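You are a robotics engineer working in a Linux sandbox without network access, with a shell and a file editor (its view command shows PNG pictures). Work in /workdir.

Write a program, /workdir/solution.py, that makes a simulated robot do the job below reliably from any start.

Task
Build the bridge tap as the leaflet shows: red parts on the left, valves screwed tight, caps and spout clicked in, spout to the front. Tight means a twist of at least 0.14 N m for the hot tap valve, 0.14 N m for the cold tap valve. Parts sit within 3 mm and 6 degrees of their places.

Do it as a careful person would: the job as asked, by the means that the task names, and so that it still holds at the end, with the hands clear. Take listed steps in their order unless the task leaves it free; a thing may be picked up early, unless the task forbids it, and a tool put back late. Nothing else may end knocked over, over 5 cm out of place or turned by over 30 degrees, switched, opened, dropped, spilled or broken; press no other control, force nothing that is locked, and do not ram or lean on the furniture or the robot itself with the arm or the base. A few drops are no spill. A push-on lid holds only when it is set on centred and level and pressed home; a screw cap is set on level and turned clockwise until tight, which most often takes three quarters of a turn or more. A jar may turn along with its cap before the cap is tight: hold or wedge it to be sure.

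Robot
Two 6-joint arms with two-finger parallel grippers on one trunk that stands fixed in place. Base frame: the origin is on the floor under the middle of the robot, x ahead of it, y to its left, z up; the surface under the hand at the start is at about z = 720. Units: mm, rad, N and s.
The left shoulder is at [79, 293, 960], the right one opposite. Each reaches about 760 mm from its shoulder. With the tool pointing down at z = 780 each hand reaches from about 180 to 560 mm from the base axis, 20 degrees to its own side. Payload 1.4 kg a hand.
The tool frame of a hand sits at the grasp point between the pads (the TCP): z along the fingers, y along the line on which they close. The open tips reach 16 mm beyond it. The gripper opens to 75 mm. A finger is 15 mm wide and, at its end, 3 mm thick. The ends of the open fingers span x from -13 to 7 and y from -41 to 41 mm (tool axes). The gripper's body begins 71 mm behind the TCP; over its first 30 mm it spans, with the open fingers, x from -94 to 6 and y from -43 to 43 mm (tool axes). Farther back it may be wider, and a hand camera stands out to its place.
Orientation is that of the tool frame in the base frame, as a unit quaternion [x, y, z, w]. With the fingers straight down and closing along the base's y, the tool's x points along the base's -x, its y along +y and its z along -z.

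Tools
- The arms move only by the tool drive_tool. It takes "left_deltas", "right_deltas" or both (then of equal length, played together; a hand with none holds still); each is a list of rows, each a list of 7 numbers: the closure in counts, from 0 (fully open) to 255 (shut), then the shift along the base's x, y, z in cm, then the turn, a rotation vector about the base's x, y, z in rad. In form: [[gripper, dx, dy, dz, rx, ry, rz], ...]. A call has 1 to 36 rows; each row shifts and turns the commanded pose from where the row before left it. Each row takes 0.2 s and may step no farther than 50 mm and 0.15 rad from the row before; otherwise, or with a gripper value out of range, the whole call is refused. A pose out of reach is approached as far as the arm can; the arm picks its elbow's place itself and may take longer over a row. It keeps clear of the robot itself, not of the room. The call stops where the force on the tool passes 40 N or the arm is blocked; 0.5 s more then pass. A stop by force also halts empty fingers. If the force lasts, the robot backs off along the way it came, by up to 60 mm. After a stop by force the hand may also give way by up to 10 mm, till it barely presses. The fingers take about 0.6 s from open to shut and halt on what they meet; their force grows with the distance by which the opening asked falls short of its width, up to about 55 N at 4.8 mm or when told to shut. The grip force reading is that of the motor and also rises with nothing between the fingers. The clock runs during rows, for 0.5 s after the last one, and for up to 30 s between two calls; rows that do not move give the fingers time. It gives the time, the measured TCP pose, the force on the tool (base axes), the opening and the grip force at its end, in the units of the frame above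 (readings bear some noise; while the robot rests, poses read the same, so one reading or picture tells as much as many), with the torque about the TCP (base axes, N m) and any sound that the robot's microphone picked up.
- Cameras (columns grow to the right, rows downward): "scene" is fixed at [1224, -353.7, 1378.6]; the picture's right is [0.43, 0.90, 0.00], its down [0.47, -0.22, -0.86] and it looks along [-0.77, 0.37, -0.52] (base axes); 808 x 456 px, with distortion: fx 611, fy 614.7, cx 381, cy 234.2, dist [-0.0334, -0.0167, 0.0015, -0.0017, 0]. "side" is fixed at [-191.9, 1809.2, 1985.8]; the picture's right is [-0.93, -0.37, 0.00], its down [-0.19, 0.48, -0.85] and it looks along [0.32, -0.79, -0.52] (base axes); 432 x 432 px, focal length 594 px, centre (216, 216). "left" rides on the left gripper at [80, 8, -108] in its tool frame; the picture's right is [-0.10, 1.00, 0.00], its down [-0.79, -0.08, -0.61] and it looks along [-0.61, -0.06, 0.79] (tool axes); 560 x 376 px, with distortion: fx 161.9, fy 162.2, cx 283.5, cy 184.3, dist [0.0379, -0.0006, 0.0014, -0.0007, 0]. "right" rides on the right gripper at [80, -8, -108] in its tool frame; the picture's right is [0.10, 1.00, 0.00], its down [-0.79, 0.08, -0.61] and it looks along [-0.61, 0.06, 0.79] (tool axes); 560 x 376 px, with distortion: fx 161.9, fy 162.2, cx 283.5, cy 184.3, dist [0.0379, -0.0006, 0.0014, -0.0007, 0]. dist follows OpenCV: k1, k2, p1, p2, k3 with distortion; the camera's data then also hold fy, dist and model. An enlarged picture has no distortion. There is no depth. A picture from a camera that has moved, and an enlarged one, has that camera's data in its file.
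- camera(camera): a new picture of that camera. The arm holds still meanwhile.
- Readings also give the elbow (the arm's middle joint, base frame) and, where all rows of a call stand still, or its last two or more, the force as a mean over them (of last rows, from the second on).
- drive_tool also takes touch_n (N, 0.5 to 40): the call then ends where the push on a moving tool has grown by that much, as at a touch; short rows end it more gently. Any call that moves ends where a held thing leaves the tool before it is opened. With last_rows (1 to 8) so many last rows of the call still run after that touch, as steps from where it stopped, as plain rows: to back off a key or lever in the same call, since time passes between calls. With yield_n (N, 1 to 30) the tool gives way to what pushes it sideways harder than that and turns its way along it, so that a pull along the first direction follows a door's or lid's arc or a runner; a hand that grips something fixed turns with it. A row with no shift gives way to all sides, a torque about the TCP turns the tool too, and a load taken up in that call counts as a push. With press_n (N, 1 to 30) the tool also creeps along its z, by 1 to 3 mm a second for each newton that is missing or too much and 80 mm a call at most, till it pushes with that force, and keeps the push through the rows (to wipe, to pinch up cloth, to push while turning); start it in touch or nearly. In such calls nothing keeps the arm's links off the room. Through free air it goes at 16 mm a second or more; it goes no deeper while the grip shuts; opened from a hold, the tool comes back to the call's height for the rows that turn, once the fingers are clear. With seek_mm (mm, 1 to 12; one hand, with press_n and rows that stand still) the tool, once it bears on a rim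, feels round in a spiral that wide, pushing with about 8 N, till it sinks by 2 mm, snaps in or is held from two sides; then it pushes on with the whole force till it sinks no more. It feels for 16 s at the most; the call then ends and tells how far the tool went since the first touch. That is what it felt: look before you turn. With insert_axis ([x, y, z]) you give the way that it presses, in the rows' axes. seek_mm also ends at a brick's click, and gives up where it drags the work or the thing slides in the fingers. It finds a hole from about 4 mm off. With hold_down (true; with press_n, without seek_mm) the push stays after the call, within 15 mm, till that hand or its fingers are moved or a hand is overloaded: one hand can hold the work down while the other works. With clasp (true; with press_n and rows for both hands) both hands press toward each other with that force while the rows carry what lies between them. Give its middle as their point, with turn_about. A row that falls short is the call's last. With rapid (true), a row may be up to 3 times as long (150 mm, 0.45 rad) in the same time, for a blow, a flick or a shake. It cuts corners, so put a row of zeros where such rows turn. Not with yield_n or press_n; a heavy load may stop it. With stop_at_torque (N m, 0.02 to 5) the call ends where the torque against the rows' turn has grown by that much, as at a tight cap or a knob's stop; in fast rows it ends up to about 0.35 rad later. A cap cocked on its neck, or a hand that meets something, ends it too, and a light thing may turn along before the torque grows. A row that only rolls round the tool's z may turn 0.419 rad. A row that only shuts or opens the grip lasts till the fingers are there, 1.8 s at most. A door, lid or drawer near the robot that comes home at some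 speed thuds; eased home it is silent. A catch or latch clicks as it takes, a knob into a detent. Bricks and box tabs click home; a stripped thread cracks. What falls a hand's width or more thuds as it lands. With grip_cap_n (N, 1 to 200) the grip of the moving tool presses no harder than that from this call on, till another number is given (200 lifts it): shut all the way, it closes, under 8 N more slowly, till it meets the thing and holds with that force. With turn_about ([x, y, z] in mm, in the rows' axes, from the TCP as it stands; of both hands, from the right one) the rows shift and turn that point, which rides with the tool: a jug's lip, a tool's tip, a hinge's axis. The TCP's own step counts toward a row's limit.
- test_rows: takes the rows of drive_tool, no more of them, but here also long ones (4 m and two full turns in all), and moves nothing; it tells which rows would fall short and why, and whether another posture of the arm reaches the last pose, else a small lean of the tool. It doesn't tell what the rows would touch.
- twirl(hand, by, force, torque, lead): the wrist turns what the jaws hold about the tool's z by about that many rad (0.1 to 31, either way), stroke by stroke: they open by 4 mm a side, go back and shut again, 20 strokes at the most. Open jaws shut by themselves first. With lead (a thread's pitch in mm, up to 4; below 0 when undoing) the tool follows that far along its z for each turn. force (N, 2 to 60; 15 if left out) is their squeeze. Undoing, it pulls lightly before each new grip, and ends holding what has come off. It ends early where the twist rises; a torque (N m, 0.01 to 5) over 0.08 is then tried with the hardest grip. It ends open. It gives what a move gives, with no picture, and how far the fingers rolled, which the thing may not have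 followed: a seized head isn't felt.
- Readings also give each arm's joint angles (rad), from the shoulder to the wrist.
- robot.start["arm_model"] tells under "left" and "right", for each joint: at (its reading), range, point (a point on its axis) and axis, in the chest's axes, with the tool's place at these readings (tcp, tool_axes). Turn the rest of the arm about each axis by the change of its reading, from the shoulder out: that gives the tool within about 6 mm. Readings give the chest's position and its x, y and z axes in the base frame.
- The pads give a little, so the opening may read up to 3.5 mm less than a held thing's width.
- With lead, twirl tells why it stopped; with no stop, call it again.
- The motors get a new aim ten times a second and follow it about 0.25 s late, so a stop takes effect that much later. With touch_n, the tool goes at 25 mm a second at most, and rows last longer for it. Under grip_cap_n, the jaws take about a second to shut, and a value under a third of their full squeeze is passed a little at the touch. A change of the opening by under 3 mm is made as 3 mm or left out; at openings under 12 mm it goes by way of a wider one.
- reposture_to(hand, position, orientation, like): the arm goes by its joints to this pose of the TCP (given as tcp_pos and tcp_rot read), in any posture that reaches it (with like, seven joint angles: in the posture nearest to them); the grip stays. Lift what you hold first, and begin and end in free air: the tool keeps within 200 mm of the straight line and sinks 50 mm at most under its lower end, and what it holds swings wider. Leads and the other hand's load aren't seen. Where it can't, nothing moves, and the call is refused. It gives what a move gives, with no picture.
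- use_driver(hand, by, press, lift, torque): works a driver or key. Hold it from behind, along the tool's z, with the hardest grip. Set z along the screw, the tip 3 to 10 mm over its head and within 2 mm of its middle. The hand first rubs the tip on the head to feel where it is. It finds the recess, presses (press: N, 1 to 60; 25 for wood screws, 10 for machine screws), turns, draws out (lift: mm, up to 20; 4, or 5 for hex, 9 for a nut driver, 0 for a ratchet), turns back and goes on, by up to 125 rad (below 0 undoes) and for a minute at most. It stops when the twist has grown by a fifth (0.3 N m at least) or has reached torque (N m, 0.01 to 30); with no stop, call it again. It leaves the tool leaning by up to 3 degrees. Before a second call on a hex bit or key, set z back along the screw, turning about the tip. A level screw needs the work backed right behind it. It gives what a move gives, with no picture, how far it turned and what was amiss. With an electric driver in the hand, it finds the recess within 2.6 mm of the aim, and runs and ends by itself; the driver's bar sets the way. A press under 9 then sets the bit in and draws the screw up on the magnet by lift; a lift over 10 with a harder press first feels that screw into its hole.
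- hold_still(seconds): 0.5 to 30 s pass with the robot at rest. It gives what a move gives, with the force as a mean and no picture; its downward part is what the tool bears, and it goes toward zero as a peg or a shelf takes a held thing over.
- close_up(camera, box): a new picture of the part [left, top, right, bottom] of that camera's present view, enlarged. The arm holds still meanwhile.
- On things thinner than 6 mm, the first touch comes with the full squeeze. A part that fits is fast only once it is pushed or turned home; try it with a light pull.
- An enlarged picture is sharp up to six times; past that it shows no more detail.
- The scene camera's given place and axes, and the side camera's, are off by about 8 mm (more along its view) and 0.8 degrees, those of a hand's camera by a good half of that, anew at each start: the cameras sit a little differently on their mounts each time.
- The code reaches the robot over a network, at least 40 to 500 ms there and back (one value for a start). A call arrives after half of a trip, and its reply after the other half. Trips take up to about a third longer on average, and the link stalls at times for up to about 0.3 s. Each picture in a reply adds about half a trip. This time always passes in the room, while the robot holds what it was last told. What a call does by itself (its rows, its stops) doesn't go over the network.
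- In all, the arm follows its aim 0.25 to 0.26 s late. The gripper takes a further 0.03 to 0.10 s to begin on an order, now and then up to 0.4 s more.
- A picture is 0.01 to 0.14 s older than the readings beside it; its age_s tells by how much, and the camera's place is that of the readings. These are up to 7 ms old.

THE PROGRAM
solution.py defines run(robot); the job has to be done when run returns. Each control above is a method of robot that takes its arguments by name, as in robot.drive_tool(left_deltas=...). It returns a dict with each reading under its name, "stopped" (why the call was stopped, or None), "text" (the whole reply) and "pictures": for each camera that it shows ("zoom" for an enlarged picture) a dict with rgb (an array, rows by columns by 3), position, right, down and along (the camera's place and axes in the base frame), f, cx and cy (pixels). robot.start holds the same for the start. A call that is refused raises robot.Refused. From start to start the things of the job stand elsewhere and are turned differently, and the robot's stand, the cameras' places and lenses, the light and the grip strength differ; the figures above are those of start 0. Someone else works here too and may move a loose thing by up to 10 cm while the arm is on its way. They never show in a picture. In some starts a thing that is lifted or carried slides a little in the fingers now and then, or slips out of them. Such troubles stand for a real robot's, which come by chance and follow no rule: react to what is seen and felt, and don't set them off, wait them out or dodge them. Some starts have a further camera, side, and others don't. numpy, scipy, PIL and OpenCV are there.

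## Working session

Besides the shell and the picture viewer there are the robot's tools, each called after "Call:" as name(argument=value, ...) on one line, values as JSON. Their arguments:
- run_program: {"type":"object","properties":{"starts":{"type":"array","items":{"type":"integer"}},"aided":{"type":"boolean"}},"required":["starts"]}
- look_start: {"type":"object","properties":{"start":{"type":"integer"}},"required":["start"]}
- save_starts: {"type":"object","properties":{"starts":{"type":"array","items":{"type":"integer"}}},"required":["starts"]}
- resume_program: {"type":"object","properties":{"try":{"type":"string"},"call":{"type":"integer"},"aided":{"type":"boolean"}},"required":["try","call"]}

Start 0 reads:
time_s: 0.0
left_tcp_pos: [352.2, 181.5, 962.8]
left_tcp_rot: [0.007, 1.0, 0.003, 0.004]
left_contact_force: [-0.2, 0.1, 0.3]
left_torque: [-0.01, -0.02, 0.05]
left_finger_gap: 75.1
left_gripper_force: 0.1
left_joint angles: [0.344, 0.319, 0.0, 1.52, 1.297, 1.578, 0.33]
left_elbow: [157.0, 265.1, 1211.0]
right_tcp_pos: [271.4, -448.6, 985.3]
right_tcp_rot: [0.005, 1.0, -0.004, -0.005]
right_contact_force: [0.2, 0.6, -0.6]
right_torque: [0.02, -0.04, -0.04]
right_finger_gap: 75.1
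right_gripper_force: 0.1
right_joint angles: [-0.522, 0.096, 0.0, 1.705, 1.346, 1.583, -0.511]
right_elbow: [99.0, -323.1, 1223.1]
chest position: [-0.0, 0.1, 960.0]
chest axes: [[1.0, -0.0004, 0.0], [0.0004, 1.0, 0.0], [0.0, 0.0, 1.0]]
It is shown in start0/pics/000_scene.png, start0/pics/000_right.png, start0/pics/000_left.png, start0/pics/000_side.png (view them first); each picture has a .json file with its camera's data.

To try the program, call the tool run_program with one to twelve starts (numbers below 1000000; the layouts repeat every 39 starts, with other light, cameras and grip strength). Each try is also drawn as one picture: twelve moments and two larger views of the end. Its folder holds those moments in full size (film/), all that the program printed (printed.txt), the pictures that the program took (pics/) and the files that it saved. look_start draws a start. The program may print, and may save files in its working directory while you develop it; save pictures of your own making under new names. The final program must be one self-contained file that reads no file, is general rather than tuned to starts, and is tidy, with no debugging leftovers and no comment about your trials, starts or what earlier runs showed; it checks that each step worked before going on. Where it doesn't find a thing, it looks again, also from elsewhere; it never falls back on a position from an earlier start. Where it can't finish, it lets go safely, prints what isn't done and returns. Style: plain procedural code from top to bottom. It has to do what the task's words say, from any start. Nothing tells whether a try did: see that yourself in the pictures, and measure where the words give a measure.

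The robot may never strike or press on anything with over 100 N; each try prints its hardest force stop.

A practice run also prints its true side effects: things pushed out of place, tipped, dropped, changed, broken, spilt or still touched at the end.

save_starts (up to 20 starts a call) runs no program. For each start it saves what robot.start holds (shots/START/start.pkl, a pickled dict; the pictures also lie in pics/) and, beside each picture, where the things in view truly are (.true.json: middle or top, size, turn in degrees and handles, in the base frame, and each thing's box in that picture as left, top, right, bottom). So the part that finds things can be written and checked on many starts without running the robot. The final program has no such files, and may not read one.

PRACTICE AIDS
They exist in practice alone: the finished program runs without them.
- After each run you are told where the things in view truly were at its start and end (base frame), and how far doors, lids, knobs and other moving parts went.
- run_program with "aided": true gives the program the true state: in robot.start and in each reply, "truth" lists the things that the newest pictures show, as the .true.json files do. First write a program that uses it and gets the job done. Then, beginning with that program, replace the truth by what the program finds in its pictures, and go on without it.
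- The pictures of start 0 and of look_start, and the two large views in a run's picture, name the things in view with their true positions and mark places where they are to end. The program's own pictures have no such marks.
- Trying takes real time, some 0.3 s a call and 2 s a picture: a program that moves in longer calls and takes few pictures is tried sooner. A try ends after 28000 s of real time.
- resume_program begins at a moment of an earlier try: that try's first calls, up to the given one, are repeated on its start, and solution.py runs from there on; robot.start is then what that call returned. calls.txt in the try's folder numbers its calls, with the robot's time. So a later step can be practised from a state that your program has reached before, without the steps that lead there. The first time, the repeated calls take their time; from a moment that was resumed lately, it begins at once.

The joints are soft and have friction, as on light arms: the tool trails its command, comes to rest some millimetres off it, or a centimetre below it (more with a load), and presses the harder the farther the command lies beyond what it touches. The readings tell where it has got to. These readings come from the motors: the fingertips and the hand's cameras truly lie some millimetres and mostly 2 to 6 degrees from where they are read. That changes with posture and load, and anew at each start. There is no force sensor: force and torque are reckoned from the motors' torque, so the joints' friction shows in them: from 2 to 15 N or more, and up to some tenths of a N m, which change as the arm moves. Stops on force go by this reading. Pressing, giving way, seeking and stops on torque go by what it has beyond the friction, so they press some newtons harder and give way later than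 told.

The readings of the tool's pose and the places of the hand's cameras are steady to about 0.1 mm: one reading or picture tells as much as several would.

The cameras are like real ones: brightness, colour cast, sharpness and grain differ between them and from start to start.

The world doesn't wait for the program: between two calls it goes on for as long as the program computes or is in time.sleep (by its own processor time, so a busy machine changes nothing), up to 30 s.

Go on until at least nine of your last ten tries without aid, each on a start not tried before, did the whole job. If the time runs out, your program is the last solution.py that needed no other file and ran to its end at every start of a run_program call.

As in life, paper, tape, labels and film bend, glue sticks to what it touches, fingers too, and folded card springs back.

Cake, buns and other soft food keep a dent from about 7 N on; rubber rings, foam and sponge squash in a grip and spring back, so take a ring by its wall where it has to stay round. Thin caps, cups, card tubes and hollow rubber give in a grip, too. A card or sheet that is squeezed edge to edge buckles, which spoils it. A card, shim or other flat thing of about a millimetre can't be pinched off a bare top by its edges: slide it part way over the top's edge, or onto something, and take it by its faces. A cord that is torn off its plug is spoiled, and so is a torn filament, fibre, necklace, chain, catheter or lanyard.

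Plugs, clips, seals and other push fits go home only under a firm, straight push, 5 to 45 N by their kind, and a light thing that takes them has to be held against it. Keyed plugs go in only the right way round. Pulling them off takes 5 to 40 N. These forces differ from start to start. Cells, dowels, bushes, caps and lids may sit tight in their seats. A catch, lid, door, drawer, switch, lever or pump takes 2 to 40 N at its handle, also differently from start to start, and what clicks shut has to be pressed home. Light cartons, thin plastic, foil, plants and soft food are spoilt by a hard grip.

```bash
cd /workdir; ls -laR . | head -60; for f in start0/pics/*.json; do echo $f; cat $f; echo; done; nproc; free -g; python3 -c "import cv2, scipy, numpy; print(cv2.__version__, scipy.__version__, numpy.__version__)"
```

```text
.:
total 16
drwxr-xr-x  4 agent agent 4096 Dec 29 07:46 .
drwxr-xr-x 22 root  root  4096 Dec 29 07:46 ..
drwxr-xr-x  2 agent agent 4096 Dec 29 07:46 pics
drwxr-xr-x  3 agent agent 4096 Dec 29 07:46 start0

./pics:
total 8
drwxr-xr-x 2 agent agent 4096 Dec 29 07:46 .
drwxr-xr-x 4 agent agent 4096 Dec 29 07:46 ..

./start0:
total 12
drwxr-xr-x 3 agent agent 4096 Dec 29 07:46 .
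drwxr-xr-x 4 agent agent 4096 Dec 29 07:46 ..
drwxr-xr-x 2 agent agent 4096 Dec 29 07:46 pics

./start0/pics:
total 1416
drwxr-xr-x 2 agent agent   4096 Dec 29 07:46 .
drwxr-xr-x 3 agent agent   4096 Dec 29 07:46 ..
-rw-r--r-- 1 agent agent    275 Jan  1  1970 000_left.json
-rw-r--r-- 1 agent agent 285492 Jan  1  1970 000_left.png
-rw-r--r-- 1 agent agent    276 Jan  1  1970 000_right.json
-rw-r--r-- 1 agent agent 309365 Jan  1  1970 000_right.png
-rw-r--r-- 1 agent agent    277 Jan  1  1970 000_scene.json
-rw-r--r-- 1 agent agent 493367 Jan  1  1970 000_scene.png
-rw-r--r-- 1 agent agent    198 Jan  1  1970 000_side.json
-rw-r--r-- 1 agent agent 330633 Jan  1  1970 000_side.png
start0/pics/000_left.json
{"position": [271.4, 189.8, 1069.2], "right": [0.1122, 0.9937, 0.0055], "down": [0.7806, -0.0915, 0.6183], "along": [0.6149, -0.065, -0.7859], "f": 161.9, "cx": 283.5, "cy": 184.3, "fy": 162.2, "dist": [0.0379, -0.0006, 0.0014, -0.0007, 0], "model": "radial", "age_s": 0.079}
start0/pics/000_right.json
{"position": [192.3, -455.8, 1093.9], "right": [-0.0871, 0.9961, -0.0063], "down": [0.7945, 0.0732, 0.6029], "along": [0.601, 0.0475, -0.7978], "f": 161.9, "cx": 283.5, "cy": 184.3, "fy": 162.2, "dist": [0.0379, -0.0006, 0.0014, -0.0007, 0], "model": "radial", "age_s": 0.087}
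start0/pics/000_scene.json
{"position": [1224.0, -353.7, 1378.6], "right": [0.4285, 0.9035, 0.0], "down": [0.4685, -0.2222, -0.8551], "along": [-0.7726, 0.3664, -0.5185], "f": 611.0, "cx": 381.0, "cy": 234.2, "fy": 614.7, "dist": [-0.0334, -0.0167, 0.0015, -0.0017, 0], "model": "radial", "age_s": 0.075}
start0/pics/000_side.json
{"position": [-191.9, 1809.2, 1985.8], "right": [-0.9281, -0.3723, 0.0], "down": [-0.194, 0.4836, -0.8535], "along": [0.3178, -0.7921, -0.5211], "f": 593.5, "cx": 216.0, "cy": 216.0, "age_s": 0.067}
2
               total        used        free      shared  buff/cache   available
Mem:               3           0           3           0           0           3
Swap:              0           0           0
4.12.0 1.16.1 2.3.5
```

View /workdir/start0/pics/000_scene.png

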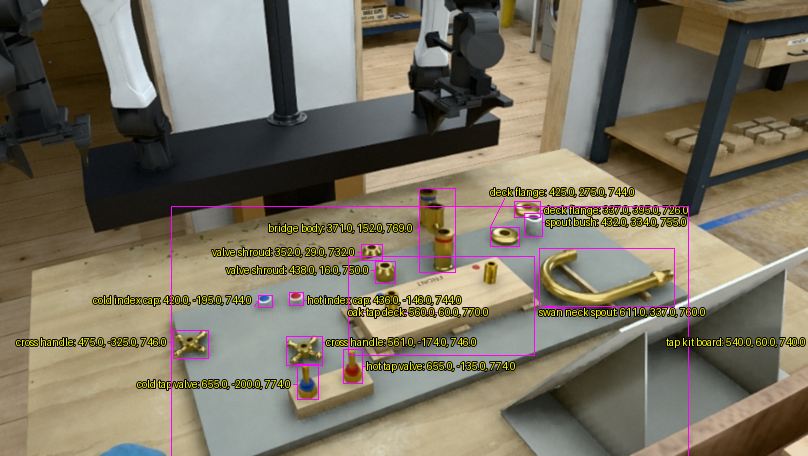

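View /workdir/start0/pics/000_right.png

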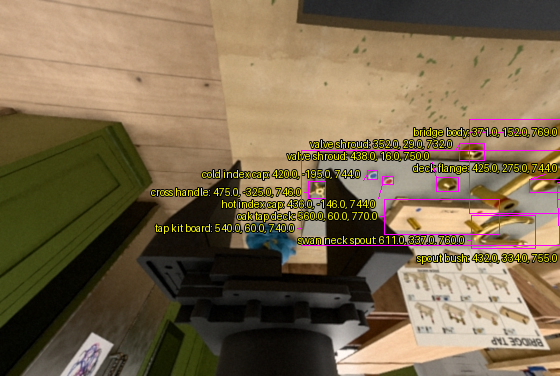

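View /workdir/start0/pics/000_left.png

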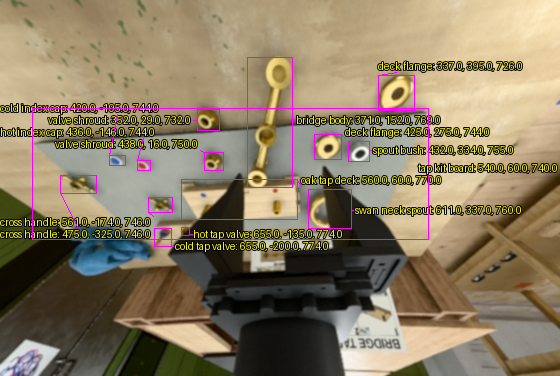

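View /workdir/start0/pics/000_side.png

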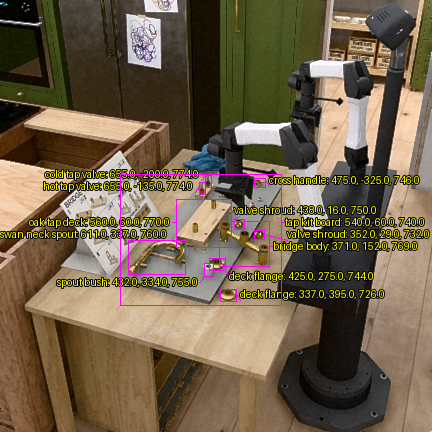

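Call:
save_starts(starts=[0,1,2,3,4,5,6,7,8,9,10,11,12,13,14,15,16,17,18,19])

```text
shots/0: start.pkl, pics/000_scene.true.json, pics/000_right.true.json, pics/000_left.true.json, pics/000_side.true.json
shots/1: start.pkl, pics/000_scene.true.json, pics/000_right.true.json, pics/000_left.true.json, pics/000_side.true.json
shots/2: start.pkl, pics/000_scene.true.json, pics/000_right.true.json, pics/000_left.true.json, pics/000_side.true.json
shots/3: start.pkl, pics/000_scene.true.json, pics/000_right.true.json, pics/000_left.true.json, pics/000_side.true.json
shots/4: start.pkl, pics/000_scene.true.json, pics/000_right.true.json, pics/000_left.true.json, pics/000_side.true.json
shots/5: start.pkl, pics/000_scene.true.json, pics/000_right.true.json, pics/000_left.true.json, pics/000_side.true.json
shots/6: start.pkl, pics/000_scene.true.json, pics/000_right.true.json, pics/000_left.true.json, pics/000_side.true.json
shots/7: start.pkl, pics/000_scene.true.json, pics/000_right.true.json, pics/000_left.true.json, pics/000_side.true.json
shots/8: start.pkl, pics/000_scene.true.json, pics/000_right.true.json, pics/000_left.true.json, pics/000_side.true.json
shots/9: start.pkl, pics/000_scene.true.json, pics/000_right.true.json, pics/000_left.true.json, pics/000_side.true.json
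shots/10: start.pkl, pics/000_scene.true.json, pics/000_right.true.json, pics/000_left.true.json, pics/000_side.true.json
shots/11: start.pkl, pics/000_scene.true.json, pics/000_right.true.json, pics/000_left.true.json, pics/000_side.true.json
shots/12: start.pkl, pics/000_scene.true.json, pics/000_right.true.json, pics/000_left.true.json, pics/000_side.true.json
shots/13: start.pkl, pics/000_scene.true.json, pics/000_right.true.json, pics/000_left.true.json, pics/000_side.true.json
shots/14: start.pkl, pics/000_scene.true.json, pics/000_right.true.json, pics/000_left.true.json, pics/000_side.true.json
shots/15: start.pkl, pics/000_scene.true.json, pics/000_right.true.json, pics/000_left.true.json, pics/000_side.true.json
shots/16: start.pkl, pics/000_scene.true.json, pics/000_right.true.json, pics/000_left.true.json, pics/000_side.true.json
shots/17: start.pkl, pics/000_scene.true.json, pics/000_right.true.json, pics/000_left.true.json, pics/000_side.true.json
shots/18: start.pkl, pics/000_scene.true.json, pics/000_right.true.json, pics/000_left.true.json, pics/000_side.true.json
shots/19: start.pkl, pics/000_scene.true.json, pics/000_right.true.json, pics/000_left.true.json, pics/000_side.true.json
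```

Call:
save_starts(starts=[20,21,22,23,24,25,26,27,28,29,30,31,32,33,34,35,36,37,38])

```text
shots/20: start.pkl, pics/000_scene.true.json, pics/000_right.true.json, pics/000_left.true.json, pics/000_side.true.json
shots/21: start.pkl, pics/000_scene.true.json, pics/000_right.true.json, pics/000_left.true.json, pics/000_side.true.json
shots/22: start.pkl, pics/000_scene.true.json, pics/000_right.true.json, pics/000_left.true.json, pics/000_side.true.json
shots/23: start.pkl, pics/000_scene.true.json, pics/000_right.true.json, pics/000_left.true.json, pics/000_side.true.json
shots/24: start.pkl, pics/000_scene.true.json, pics/000_right.true.json, pics/000_left.true.json, pics/000_side.true.json
shots/25: start.pkl, pics/000_scene.true.json, pics/000_right.true.json, pics/000_left.true.json, pics/000_side.true.json
shots/26: start.pkl, pics/000_scene.true.json, pics/000_right.true.json, pics/000_left.true.json, pics/000_side.true.json
shots/27: start.pkl, pics/000_scene.true.json, pics/000_right.true.json, pics/000_left.true.json, pics/000_side.true.json
shots/28: start.pkl, pics/000_scene.true.json, pics/000_right.true.json, pics/000_left.true.json, pics/000_side.true.json
shots/29: start.pkl, pics/000_scene.true.json, pics/000_right.true.json, pics/000_left.true.json, pics/000_side.true.json
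shots/30: start.pkl, pics/000_scene.true.json, pics/000_right.true.json, pics/000_left.true.json, pics/000_side.true.json
shots/31: start.pkl, pics/000_scene.true.json, pics/000_right.true.json, pics/000_left.true.json, pics/000_side.true.json
shots/32: start.pkl, pics/000_scene.true.json, pics/000_right.true.json, pics/000_left.true.json, pics/000_side.true.json
shots/33: start.pkl, pics/000_scene.true.json, pics/000_right.true.json, pics/000_left.true.json, pics/000_side.true.json
shots/34: start.pkl, pics/000_scene.true.json, pics/000_right.true.json, pics/000_left.true.json, pics/000_side.true.json
shots/35: start.pkl, pics/000_scene.true.json, pics/000_right.true.json, pics/000_left.true.json, pics/000_side.true.json
shots/36: start.pkl, pics/000_scene.true.json, pics/000_right.true.json, pics/000_left.true.json, pics/000_side.true.json
shots/37: start.pkl, pics/000_scene.true.json, pics/000_right.true.json, pics/000_left.true.json, pics/000_side.true.json
shots/38: start.pkl, pics/000_scene.true.json, pics/000_right.true.json, pics/000_left.true.json, pics/000_side.true.json
```

```bash
cd /workdir; ls shots/0 shots/0/pics; cat shots/0/pics/000_scene.true.json; python3 -c "
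import pickle
d=pickle.load(open('shots/0/start.pkl','rb'))
for k,v in d.items():
    if k=='pictures':
        for c,p in v.items(): print(c,{a:(b.shape if a=='rgb' else b) for a,b in p.items()})
    else: print(k,v)
"; pip list 2>/dev/null
```

```text
shots/0:
pics
start.pkl

shots/0/pics:
000_left.json
000_left.png
000_left.true.json
000_right.json
000_right.png
000_right.true.json
000_scene.json
000_scene.png
000_scene.true.json
000_side.json
000_side.png
000_side.true.json
{"time_s": 0.0, "things": [{"name": "deck flange", "centre": [425.0, 275.0, 744.0], "size": [54.0, 54.0, 12.0], "yaw": -90.0, "tilt": 0, "foot_top_z": [738.0, 750.0], "box": [490, 227, 519, 246]}, {"name": "deck flange", "centre": [337.0, 395.0, 726.0], "size": [54.0, 54.0, 12.0], "yaw": -83.0, "tilt": 0, "foot_top_z": [720.0, 732.0], "box": [514, 201, 540, 217]}, {"name": "bridge body", "centre": [371.0, 152.0, 769.0], "size": [216.0, 36.0, 78.0], "yaw": 160.0, "tilt": 6, "foot_top_z": [720.0, 819.0], "box": [419, 188, 455, 272]}, {"name": "valve shroud", "centre": [438.0, 16.0, 750.0], "size": [37.0, 37.0, 24.0], "yaw": 43.0, "tilt": 0, "foot_top_z": [738.0, 762.0], "box": [375, 261, 395, 283]}, {"name": "cross handle", "centre": [561.0, -174.0, 746.0], "size": [61.0, 61.0, 16.0], "yaw": -54.0, "tilt": 0, "foot_top_z": [738.0, 754.0], "box": [286, 336, 322, 365]}, {"name": "valve shroud", "centre": [352.0, 29.0, 732.0], "size": [37.0, 37.0, 24.0], "yaw": 148.0, "tilt": 0, "foot_top_z": [720.0, 744.0], "box": [361, 244, 382, 260]}, {"name": "cross handle", "centre": [475.0, -325.0, 746.0], "size": [61.0, 61.0, 16.0], "yaw": -58.0, "tilt": 0, "foot_top_z": [738.0, 754.0], "box": [173, 330, 208, 358]}, {"name": "spout bush", "centre": [432.0, 334.0, 755.0], "size": [32.0, 32.0, 35.0], "yaw": 76.0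, "tilt": 0, "foot_top_z": [738.0, 773.0], "box": [524, 213, 542, 236]}, {"name": "hot tap valve", "centre": [655.0, -135.0, 774.0], "size": [27.0, 24.0, 68.0], "yaw": -90.0, "tilt": 0, "foot_top_z": [740.0, 808.0], "box": [343, 349, 362, 383]}, {"name": "hot index cap", "centre": [436.0, -146.0, 744.0], "size": [22.0, 22.0, 13.0], "yaw": 41.0, "tilt": 0, "foot_top_z": [738.0, 751.0], "box": [289, 292, 303, 305]}, {"name": "cold tap valve", "centre": [655.0, -200.0, 774.0], "size": [27.0, 24.0, 68.0], "yaw": -90.0, "tilt": 0, "foot_top_z": [740.0, 808.0], "box": [297, 364, 318, 399]}, {"name": "cold index cap", "centre": [420.0, -195.0, 744.0], "size": [22.0, 22.0, 13.0], "yaw": -90.0, "tilt": 0, "foot_top_z": [738.0, 751.0], "box": [258, 295, 272, 307]}, {"name": "swan neck spout", "centre": [611.0, 337.0, 760.0], "size": [28.0, 146.0, 214.0], "yaw": 111.0, "tilt": 90, "foot_top_z": [746.0, 774.0], "box": [539, 248, 674, 306]}, {"name": "oak tap deck", "centre": [560.0, 60.0, 770.0], "size": [280.0, 110.0, 64.0], "yaw": -90.0, "tilt": 0, "foot_top_z": [738.0, 802.0], "box": [348, 256, 534, 355]}, {"name": "tap kit board", "centre": [540.0, 60.0, 740.0], "size": [800.0, 330.0, 40.0], "yaw": -90.0, "tilt": 0, "foot_top_z": [720.0, 760.0], "box": [171, 206, 688, 478]}]}stopped None
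text time_s: 0.0
left_tcp_pos: [352.2, 181.5, 962.8]
left_tcp_rot: [0.007, 1.0, 0.003, 0.004]
left_contact_force: [-0.2, 0.1, 0.3]
left_torque: [-0.01, -0.02, 0.05]
left_finger_gap: 75.1
left_gripper_force: 0.1
left_joint angles: [0.344, 0.319, 0.0, 1.52, 1.297, 1.578, 0.33]
left_elbow: [157.0, 265.1, 1211.0]
right_tcp_pos: [271.4, -448.6, 985.3]
right_tcp_rot: [0.005, 1.0, -0.004, -0.005]
right_contact_force: [0.2, 0.6, -0.6]
right_torque: [0.02, -0.04, -0.04]
right_finger_gap: 75.1
right_gripper_force: 0.1
right_joint angles: [-0.522, 0.096, 0.0, 1.705, 1.346, 1.583, -0.511]
right_elbow: [99.0, -323.1, 1223.1]
chest position: [-0.0, 0.1, 960.0]
chest axes: [[1.0, -0.0004, 0.0], [0.0004, 1.0, 0.0], [0.0, 0.0, 1.0]]
time_s 0.0
left_tcp_pos [352.2, 181.5, 962.8]
left_tcp_rot [0.007, 1.0, 0.003, 0.004]
left_contact_force [-0.2, 0.1, 0.3]
left_torque [-0.01, -0.02, 0.05]
left_finger_gap 75.1
left_gripper_force 0.1
left_joint angles [0.344, 0.319, 0.0, 1.52, 1.297, 1.578, 0.33]
left_elbow [157.0, 265.1, 1211.0]
right_tcp_pos [271.4, -448.6, 985.3]
right_tcp_rot [0.005, 1.0, -0.004, -0.005]
right_contact_force [0.2, 0.6, -0.6]
right_torque [0.02, -0.04, -0.04]
right_finger_gap 75.1
right_gripper_force 0.1
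right_joint angles [-0.522, 0.096, 0.0, 1.705, 1.346, 1.583, -0.511]
right_elbow [99.0, -323.1, 1223.1]
chest position [-0.0, 0.1, 960.0]
chest axes [[1.0, -0.0004, 0.0], [0.0004, 1.0, 0.0], [0.0, 0.0, 1.0]]
scene {'position': array([1224. , -353.7, 1378.6]), 'right': array([0.4285, 0.9035, 0.    ]), 'down': array([ 0.4685, -0.2222, -0.8551]), 'along': array([-0.7726,  0.3664, -0.5185]), 'f': 611.0, 'cx': 381.0, 'cy': 234.2, 'fy': 614.7, 'dist': array([-0.0334, -0.0167,  0.0015, -0.0017,  0.    ]), 'model': 'radial', 'age_s': 0.075, 'rgb': (456, 808, 3)}
right {'position': array([ 192.3, -455.8, 1093.9]), 'right': array([-0.0871,  0.9961, -0.0063]), 'down': array([0.7945, 0.0732, 0.6029]), 'along': array([ 0.601 ,  0.0475, -0.7978]), 'f': 161.9, 'cx': 283.5, 'cy': 184.3, 'fy': 162.2, 'dist': array([ 0.0379, -0.0006,  0.0014, -0.0007,  0.    ]), 'model': 'radial', 'age_s': 0.087, 'rgb': (376, 560, 3)}
left {'position': array([ 271.4,  189.8, 1069.2]), 'right': array([0.1122, 0.9937, 0.0055]), 'down': array([ 0.7806, -0.0915,  0.6183]), 'along': array([ 0.6149, -0.065 , -0.7859]), 'f': 161.9, 'cx': 283.5, 'cy': 184.3, 'fy': 162.2, 'dist': array([ 0.0379, -0.0006,  0.0014, -0.0007,  0.    ]), 'model': 'radial', 'age_s': 0.079, 'rgb': (376, 560, 3)}
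side {'position': array([-191.9, 1809.2, 1985.8]), 'right': array([-0.9281, -0.3723,  0.    ]), 'down': array([-0.194 ,  0.4836, -0.8535]), 'along': array([ 0.3178, -0.7921, -0.5211]), 'f': 593.5, 'cx': 216.0, 'cy': 216.0, 'age_s': 0.067, 'rgb': (432, 432, 3)}
arm_model {'left': {'at': [0.34313, 0.31922, 0.0, 1.52018, 1.29591, 1.57813, 0.32917], 'range': [[-2.58309, 3.01942], [-1.53589, 2.05949], [0.0, 0.0], [0.03491, 3.05433], [-1.53589, 1.53589], [0.03491, 3.10669], [-2.05949, 2.05949]], 'point': [[60.0, 300.0, -40.9], [78.8, 293.2, 0.0], [78.8, 293.2, 0.0], [156.8, 265.4, 250.7], [394.3, 180.5, 243.5], [431.9, 167.1, 169.7], [395.0, 180.6, 134.2]], 'axis': [[0.0, 0.0, -1.0], [0.3365, 0.9417, 0.0], [0.0, 0.0, 0.0], [0.3365, 0.9417, 0.0], [0.3365, 0.9417, 0.0], [0.9417, -0.3365, 0.0062], [-0.0084, -0.0049, 1.0]], 'slides': [False, False, False, False, False, False, False], 'tcp': [352.1, 181.8, 2.8], 'tool_axes': [[-0.9999, 0.014, -0.0083], [0.014, 0.9999, 0.005], [0.0084, 0.0049, -1.0]]}, 'right': {'at': [-0.5215, 0.09564, 0.0, 1.70571, 1.34652, 1.58232, -0.51208], 'range': [[-2.58309, 3.01942], [-1.53589, 2.05949], [0.0, 0.0], [0.03491, 3.05433], [-1.53589, 1.53589], [0.03491, 3.10669], [-2.05949, 2.05949]], 'point': [[60.0, -300.0, -40.9], [77.4, -309.9, 0.0], [77.4, -309.9, 0.0], [99.2, -322.5, 262.8], [317.9, -448.2, 265.2], [351.8, -467.6, 191.0], [317.1, -448.2, 155.9]], 'axis': [[0.0, 0.0, 1.0], [0.4982, 0.867, 0.0], [0.0, 0.0, 0.0], [0.4982, 0.867, 0.0], [0.4982, 0.867, 0.0], [-0.867, 0.4982, 0.0062], [-0.0112, -0.007, -0.9999]], 'slides': [False, False, False, False, False, False, False], 'tcp': [271.7, -448.7, 25.4], 'tool_axes': [[-0.9999, 0.0095, 0.0111], [0.0094, 0.9999, -0.0071], [-0.0112, -0.007, -0.9999]]}}
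```

```bash
cd /workdir; python3 -c "
import json,glob
for s in range(39):
    T={}
    for c in ['scene','left','right','side']:
        try: d=json.load(open(f'shots/{s}/pics/000_{c}.true.json'))
        except: continue
        for t in d['things']: T[(t['name'],tuple(t['centre']))]=t
    print('---',s, len(T))
    for k in sorted(T):
        t=T[k]; print('  ',t['name'],t['centre'],t['size'],t['yaw'],t['tilt'],t['foot_top_z'])
" > truth_all.txt; head -120 truth_all.txt; pip list 2>/dev/null; which gcc g++ clang
```

```text
--- 0 15
   bridge body [371.0, 152.0, 769.0] [216.0, 36.0, 78.0] 160.0 6 [720.0, 819.0]
   cold index cap [420.0, -195.0, 744.0] [22.0, 22.0, 13.0] -90.0 0 [738.0, 751.0]
   cold tap valve [655.0, -200.0, 774.0] [27.0, 24.0, 68.0] -90.0 0 [740.0, 808.0]
   cross handle [475.0, -325.0, 746.0] [61.0, 61.0, 16.0] -58.0 0 [738.0, 754.0]
   cross handle [561.0, -174.0, 746.0] [61.0, 61.0, 16.0] -54.0 0 [738.0, 754.0]
   deck flange [337.0, 395.0, 726.0] [54.0, 54.0, 12.0] -83.0 0 [720.0, 732.0]
   deck flange [425.0, 275.0, 744.0] [54.0, 54.0, 12.0] -90.0 0 [738.0, 750.0]
   hot index cap [436.0, -146.0, 744.0] [22.0, 22.0, 13.0] 41.0 0 [738.0, 751.0]
   hot tap valve [655.0, -135.0, 774.0] [27.0, 24.0, 68.0] -90.0 0 [740.0, 808.0]
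   oak tap deck [560.0, 60.0, 770.0] [280.0, 110.0, 64.0] -90.0 0 [738.0, 802.0]
   spout bush [432.0, 334.0, 755.0] [32.0, 32.0, 35.0] 76.0 0 [738.0, 773.0]
   swan neck spout [611.0, 337.0, 760.0] [28.0, 146.0, 214.0] 111.0 90 [746.0, 774.0]
   tap kit board [540.0, 60.0, 740.0] [800.0, 330.0, 40.0] -90.0 0 [720.0, 760.0]
   valve shroud [352.0, 29.0, 732.0] [37.0, 37.0, 24.0] 148.0 0 [720.0, 744.0]
   valve shroud [438.0, 16.0, 750.0] [37.0, 37.0, 24.0] 43.0 0 [738.0, 762.0]
--- 1 15
   bridge body [330.0, 5.0, 769.0] [216.0, 36.0, 78.0] 179.0 6 [720.0, 819.0]
   cold index cap [420.0, -195.0, 744.0] [22.0, 22.0, 13.0] -90.0 0 [738.0, 751.0]
   cold tap valve [655.0, -200.0, 774.0] [27.0, 24.0, 68.0] -90.0 0 [740.0, 808.0]
   cross handle [334.0, 113.0, 728.0] [61.0, 61.0, 16.0] -100.0 0 [720.0, 736.0]
   cross handle [453.0, -297.0, 746.0] [61.0, 61.0, 16.0] 63.0 0 [738.0, 754.0]
   deck flange [323.0, 248.0, 726.0] [54.0, 54.0, 12.0] -129.0 0 [720.0, 732.0]
   deck flange [363.0, 374.0, 738.0] [54.0, 54.0, 12.0] 133.0 29 [714.0, 762.0]
   hot index cap [400.0, -151.0, 744.0] [22.0, 22.0, 13.0] -141.0 0 [738.0, 751.0]
   hot tap valve [655.0, -135.0, 774.0] [27.0, 24.0, 68.0] -90.0 0 [740.0, 808.0]
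   oak tap deck [560.0, 60.0, 770.0] [280.0, 110.0, 64.0] -90.0 0 [738.0, 802.0]
   spout bush [419.0, 229.0, 755.0] [32.0, 32.0, 35.0] 77.0 0 [738.0, 773.0]
   swan neck spout [611.0, 337.0, 760.0] [28.0, 146.0, 214.0] 111.0 90 [746.0, 774.0]
   tap kit board [540.0, 60.0, 740.0] [800.0, 330.0, 40.0] -90.0 0 [720.0, 760.0]
   valve shroud [335.0, -83.0, 732.0] [37.0, 37.0, 24.0] -18.0 0 [720.0, 744.0]
   valve shroud [507.0, -203.0, 750.0] [37.0, 37.0, 24.0] -96.0 0 [738.0, 762.0]
--- 2 15
   bridge body [337.0, 229.0, 759.0] [216.0, 36.0, 78.0] 80.0 0 [720.0, 798.0]
   cold index cap [435.0, -159.0, 744.0] [22.0, 22.0, 13.0] -4.0 0 [738.0, 751.0]
   cold tap valve [655.0, -150.0, 774.0] [27.0, 24.0, 68.0] -90.0 0 [740.0, 808.0]
   cross handle [454.0, -260.0, 746.0] [61.0, 61.0, 16.0] 133.0 0 [738.0, 754.0]
   cross handle [541.0, -88.0, 746.0] [61.0, 61.0, 16.0] 21.0 0 [738.0, 754.0]
   deck flange [392.0, 444.0, 744.0] [54.0, 54.0, 12.0] 150.0 0 [738.0, 750.0]
   deck flange [443.0, 227.0, 744.0] [54.0, 54.0, 12.0] 139.0 0 [738.0, 750.0]
   hot index cap [420.0, -85.0, 744.0] [22.0, 22.0, 13.0] -90.0 0 [738.0, 751.0]
   hot tap valve [655.0, -85.0, 774.0] [27.0, 24.0, 68.0] -90.0 0 [740.0, 808.0]
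   oak tap deck [560.0, 110.0, 770.0] [280.0, 110.0, 64.0] -90.0 0 [738.0, 802.0]
   spout bush [339.0, 378.0, 737.0] [32.0, 32.0, 35.0] 87.0 0 [720.0, 755.0]
   swan neck spout [611.0, 387.0, 760.0] [28.0, 146.0, 214.0] 111.0 90 [746.0, 774.0]
   tap kit board [540.0, 110.0, 740.0] [800.0, 330.0, 40.0] -90.0 0 [720.0, 760.0]
   valve shroud [349.0, 41.0, 732.0] [37.0, 37.0, 24.0] 159.0 0 [720.0, 744.0]
   valve shroud [351.0, -22.0, 732.0] [37.0, 37.0, 24.0] -137.0 0 [720.0, 744.0]
--- 3 15
   bridge body [452.0, -29.0, 777.0] [216.0, 36.0, 78.0] -88.0 0 [738.0, 816.0]
   cold index cap [431.0, -229.0, 744.0] [22.0, 22.0, 13.0] -73.0 0 [738.0, 751.0]
   cold tap valve [655.0, -250.0, 774.0] [27.0, 24.0, 68.0] -90.0 0 [740.0, 808.0]
   cross handle [329.0, 51.0, 728.0] [61.0, 61.0, 16.0] 11.0 0 [720.0, 736.0]
   cross handle [395.0, -310.0, 746.0] [61.0, 61.0, 16.0] 99.0 0 [738.0, 754.0]
   deck flange [341.0, 222.0, 726.0] [54.0, 54.0, 12.0] -173.0 0 [720.0, 732.0]
   deck flange [437.0, 407.0, 744.0] [54.0, 54.0, 12.0] -14.0 0 [738.0, 750.0]
   hot index cap [420.0, -185.0, 744.0] [22.0, 22.0, 13.0] -90.0 0 [738.0, 751.0]
   hot tap valve [655.0, -185.0, 774.0] [27.0, 24.0, 68.0] -90.0 0 [740.0, 808.0]
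   oak tap deck [560.0, 10.0, 770.0] [280.0, 110.0, 64.0] -90.0 0 [738.0, 802.0]
   spout bush [322.0, 131.0, 737.0] [32.0, 32.0, 35.0] 31.0 0 [720.0, 755.0]
   swan neck spout [611.0, 287.0, 760.0] [28.0, 146.0, 214.0] 110.0 90 [746.0, 774.0]
   tap kit board [540.0, 10.0, 740.0] [800.0, 330.0, 40.0] -90.0 0 [720.0, 760.0]
   valve shroud [342.0, -139.0, 732.0] [37.0, 37.0, 24.0] 80.0 0 [720.0, 744.0]
   valve shroud [574.0, -197.0, 750.0] [37.0, 37.0, 24.0] 28.0 0 [738.0, 762.0]
--- 4 15
   bridge body [428.0, -25.0, 777.0] [216.0, 36.0, 78.0] -114.0 0 [738.0, 816.0]
   cold index cap [419.0, -259.0, 744.0] [22.0, 22.0, 13.0] 36.0 0 [738.0, 751.0]
   cold tap valve [655.0, -250.0, 774.0] [27.0, 24.0, 68.0] -90.0 0 [740.0, 808.0]
   cross handle [342.0, -200.0, 728.0] [61.0, 61.0, 16.0] 74.0 0 [720.0, 736.0]
   cross handle [496.0, -333.0, 746.0] [61.0, 61.0, 16.0] 1.0 0 [738.0, 754.0]
   deck flange [332.0, 313.0, 726.0] [54.0, 54.0, 12.0] 52.0 0 [720.0, 732.0]
   deck flange [481.0, 218.0, 744.0] [54.0, 54.0, 12.0] -115.0 0 [738.0, 750.0]
   hot index cap [420.0, -185.0, 744.0] [22.0, 22.0, 13.0] -90.0 0 [738.0, 751.0]
   hot tap valve [655.0, -185.0, 774.0] [27.0, 24.0, 68.0] -90.0 0 [740.0, 808.0]
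   oak tap deck [560.0, 10.0, 770.0] [280.0, 110.0, 64.0] -90.0 0 [738.0, 802.0]
   spout bush [353.0, 148.0, 737.0] [32.0, 32.0, 35.0] 41.0 0 [720.0, 755.0]
   swan neck spout [611.0, 287.0, 760.0] [28.0, 146.0, 214.0] 110.0 90 [746.0, 774.0]
   tap kit board [540.0, 10.0, 740.0] [800.0, 330.0, 40.0] -90.0 0 [720.0, 760.0]
   valve shroud [575.0, -255.0, 750.0] [37.0, 37.0, 24.0] -90.0 0 [738.0, 762.0]
   valve shroud [575.0, -185.0, 750.0] [37.0, 37.0, 24.0] -90.0 0 [738.0, 762.0]
--- 5 15
   bridge body [327.0, 55.0, 769.0] [216.0, 36.0, 78.0] -6.0 6 [720.0, 819.0]
   cold index cap [420.0, -145.0, 744.0] [22.0, 22.0, 13.0] -90.0 0 [738.0, 751.0]
   cold tap valve [655.0, -150.0, 774.0] [27.0, 24.0, 68.0] -90.0 0 [740.0, 808.0]
   cross handle [333.0, -54.0, 728.0] [61.0, 61.0, 16.0] 33.0 0 [720.0, 736.0]
   cross handle [484.0, -272.0, 746.0] [61.0, 61.0, 16.0] -109.0 0 [738.0, 754.0]
   deck flange [320.0, 236.0, 726.0] [54.0, 54.0, 12.0] 68.0 0 [720.0, 732.0]
   deck flange [457.0, 482.0, 744.0] [54.0, 54.0, 12.0] 28.0 0 [738.0, 750.0]
   hot index cap [420.0, -85.0, 744.0] [22.0, 22.0, 13.0] -90.0 0 [738.0, 751.0]
   hot tap valve [655.0, -85.0, 774.0] [27.0, 24.0, 68.0] -90.0 0 [740.0, 808.0]
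   oak tap deck [560.0, 110.0, 770.0] [280.0, 110.0, 64.0] -90.0 0 [738.0, 802.0]
   spout bush [325.0, 324.0, 737.0] [32.0, 32.0, 35.0] 70.0 0 [720.0, 755.0]
   swan neck spout [611.0, 387.0, 760.0] [28.0, 146.0, 214.0] 111.0 90 [746.0, 774.0]
   tap kit board [540.0, 110.0, 740.0] [800.0, 330.0, 40.0] -90.0 0 [720.0, 760.0]
   valve shroud [465.0, -55.0, 750.0] [37.0, 37.0, 24.0] -168.0 0 [738.0, 762.0]
   valve shroud [473.0, -116.0, 750.0] [37.0, 37.0, 24.0] 132.0 0 [738.0, 762.0]
--- 6 15
   bridge body [374.0, -28.0, 769.0] [216.0, 36.0, 78.0] -18.0 6 [720.0, 819.0]
   cold index cap [470.0, -245.0, 744.0] [22.0, 22.0, 13.0] -90.0 0 [738.0, 751.0]
   cold tap valve [705.0, -250.0, 774.0] [27.0, 24.0, 68.0] -90.0 0 [740.0, 808.0]
   cross handle [545.0, -290.0, 746.0] [61.0, 61.0, 16.0] -90.0 0 [738.0, 754.0]
   cross handle [645.0, -192.0, 746.0] [61.0, 61.0, 16.0] 86.0 0 [738.0, 754.0]
   deck flange [400.0, 137.0, 735.0] [54.0, 54.0, 12.0] 41.0 21 [716.0, 754.0]
   deck flange [451.0, 402.0, 744.0] [54.0, 54.0, 12.0] -77.0 0 [738.0, 750.0]
   hot index cap [477.0, -165.0, 744.0] [22.0, 22.0, 13.0] 151.0 0 [738.0, 751.0]
   hot tap valve [705.0, -185.0, 774.0] [27.0, 24.0, 68.0] -90.0 0 [740.0, 808.0]
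   oak tap deck [610.0, 10.0, 770.0] [280.0, 110.0, 64.0] -90.0 0 [738.0, 802.0]
   spout bush [436.0, 267.0, 755.0] [32.0, 32.0, 35.0] -154.0 0 [738.0, 773.0]
   swan neck spout [661.0, 287.0, 760.0] [28.0, 146.0, 214.0] 111.0 90 [746.0, 774.0]
   tap kit board [590.0, 10.0, 740.0] [800.0, 330.0, 40.0] -90.0 0 [720.0, 760.0]
   valve shroud [377.0, -140.0, 732.0] [37.0, 37.0, 24.0] 97.0 0 [720.0, 744.0]
   valve shroud [386.0, -238.0, 732.0] [37.0, 37.0, 24.0] 90.0 0 [720.0, 744.0]
--- 7 15
   bridge body [336.0, -106.0, 769.0] [216.0, 36.0, 78.0] 150.0 6 [719.0, 819.0]
   cold index cap [424.0, -359.0, 744.0] [22.0, 22.0, 13.0] -149.0 0 [738.0, 751.0]
   cold tap valve [655.0, -350.0, 774.0] [27.0, 24.0, 68.0] -90.0 0 [740.0, 808.0]
   cross handle [492.0, -458.0, 746.0] [61.0, 61.0, 16.0] -164.0 0 [738.0, 754.0]
   cross handle [519.0, -275.0, 746.0] [61.0, 61.0, 16.0] 88.0 0 [738.0, 754.0]
   deck flange [352.0, 14.0, 735.0] [54.0, 54.0, 12.0] -122.0 22 [716.0, 755.0]
   deck flange [443.0, 301.0, 744.0] [54.0, 54.0, 12.0] -54.0 0 [738.0, 750.0]which: no gcc in (/usr/local/sbin:/usr/local/bin:/usr/sbin:/usr/bin:/sbin:/bin)
which: no g++ in (/usr/local/sbin:/usr/local/bin:/usr/sbin:/usr/bin:/sbin:/bin)
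which: no clang in (/usr/local/sbin:/usr/local/bin:/usr/sbin:/usr/bin:/sbin:/bin)
```

```bash
cd /workdir; python3 -c "
from PIL import Image
for k,rng in enumerate([range(0,6),range(6,12),range(12,18)]):
    W=Image.new('RGB',(808*2,456*3))
    for i,s in enumerate(rng):
        W.paste(Image.open(f'shots/{s}/pics/000_scene.png'),((i%2)*808,(i//2)*456))
    W.save(f'pics/m{k}.png')
"
```

```text
(no output)
```

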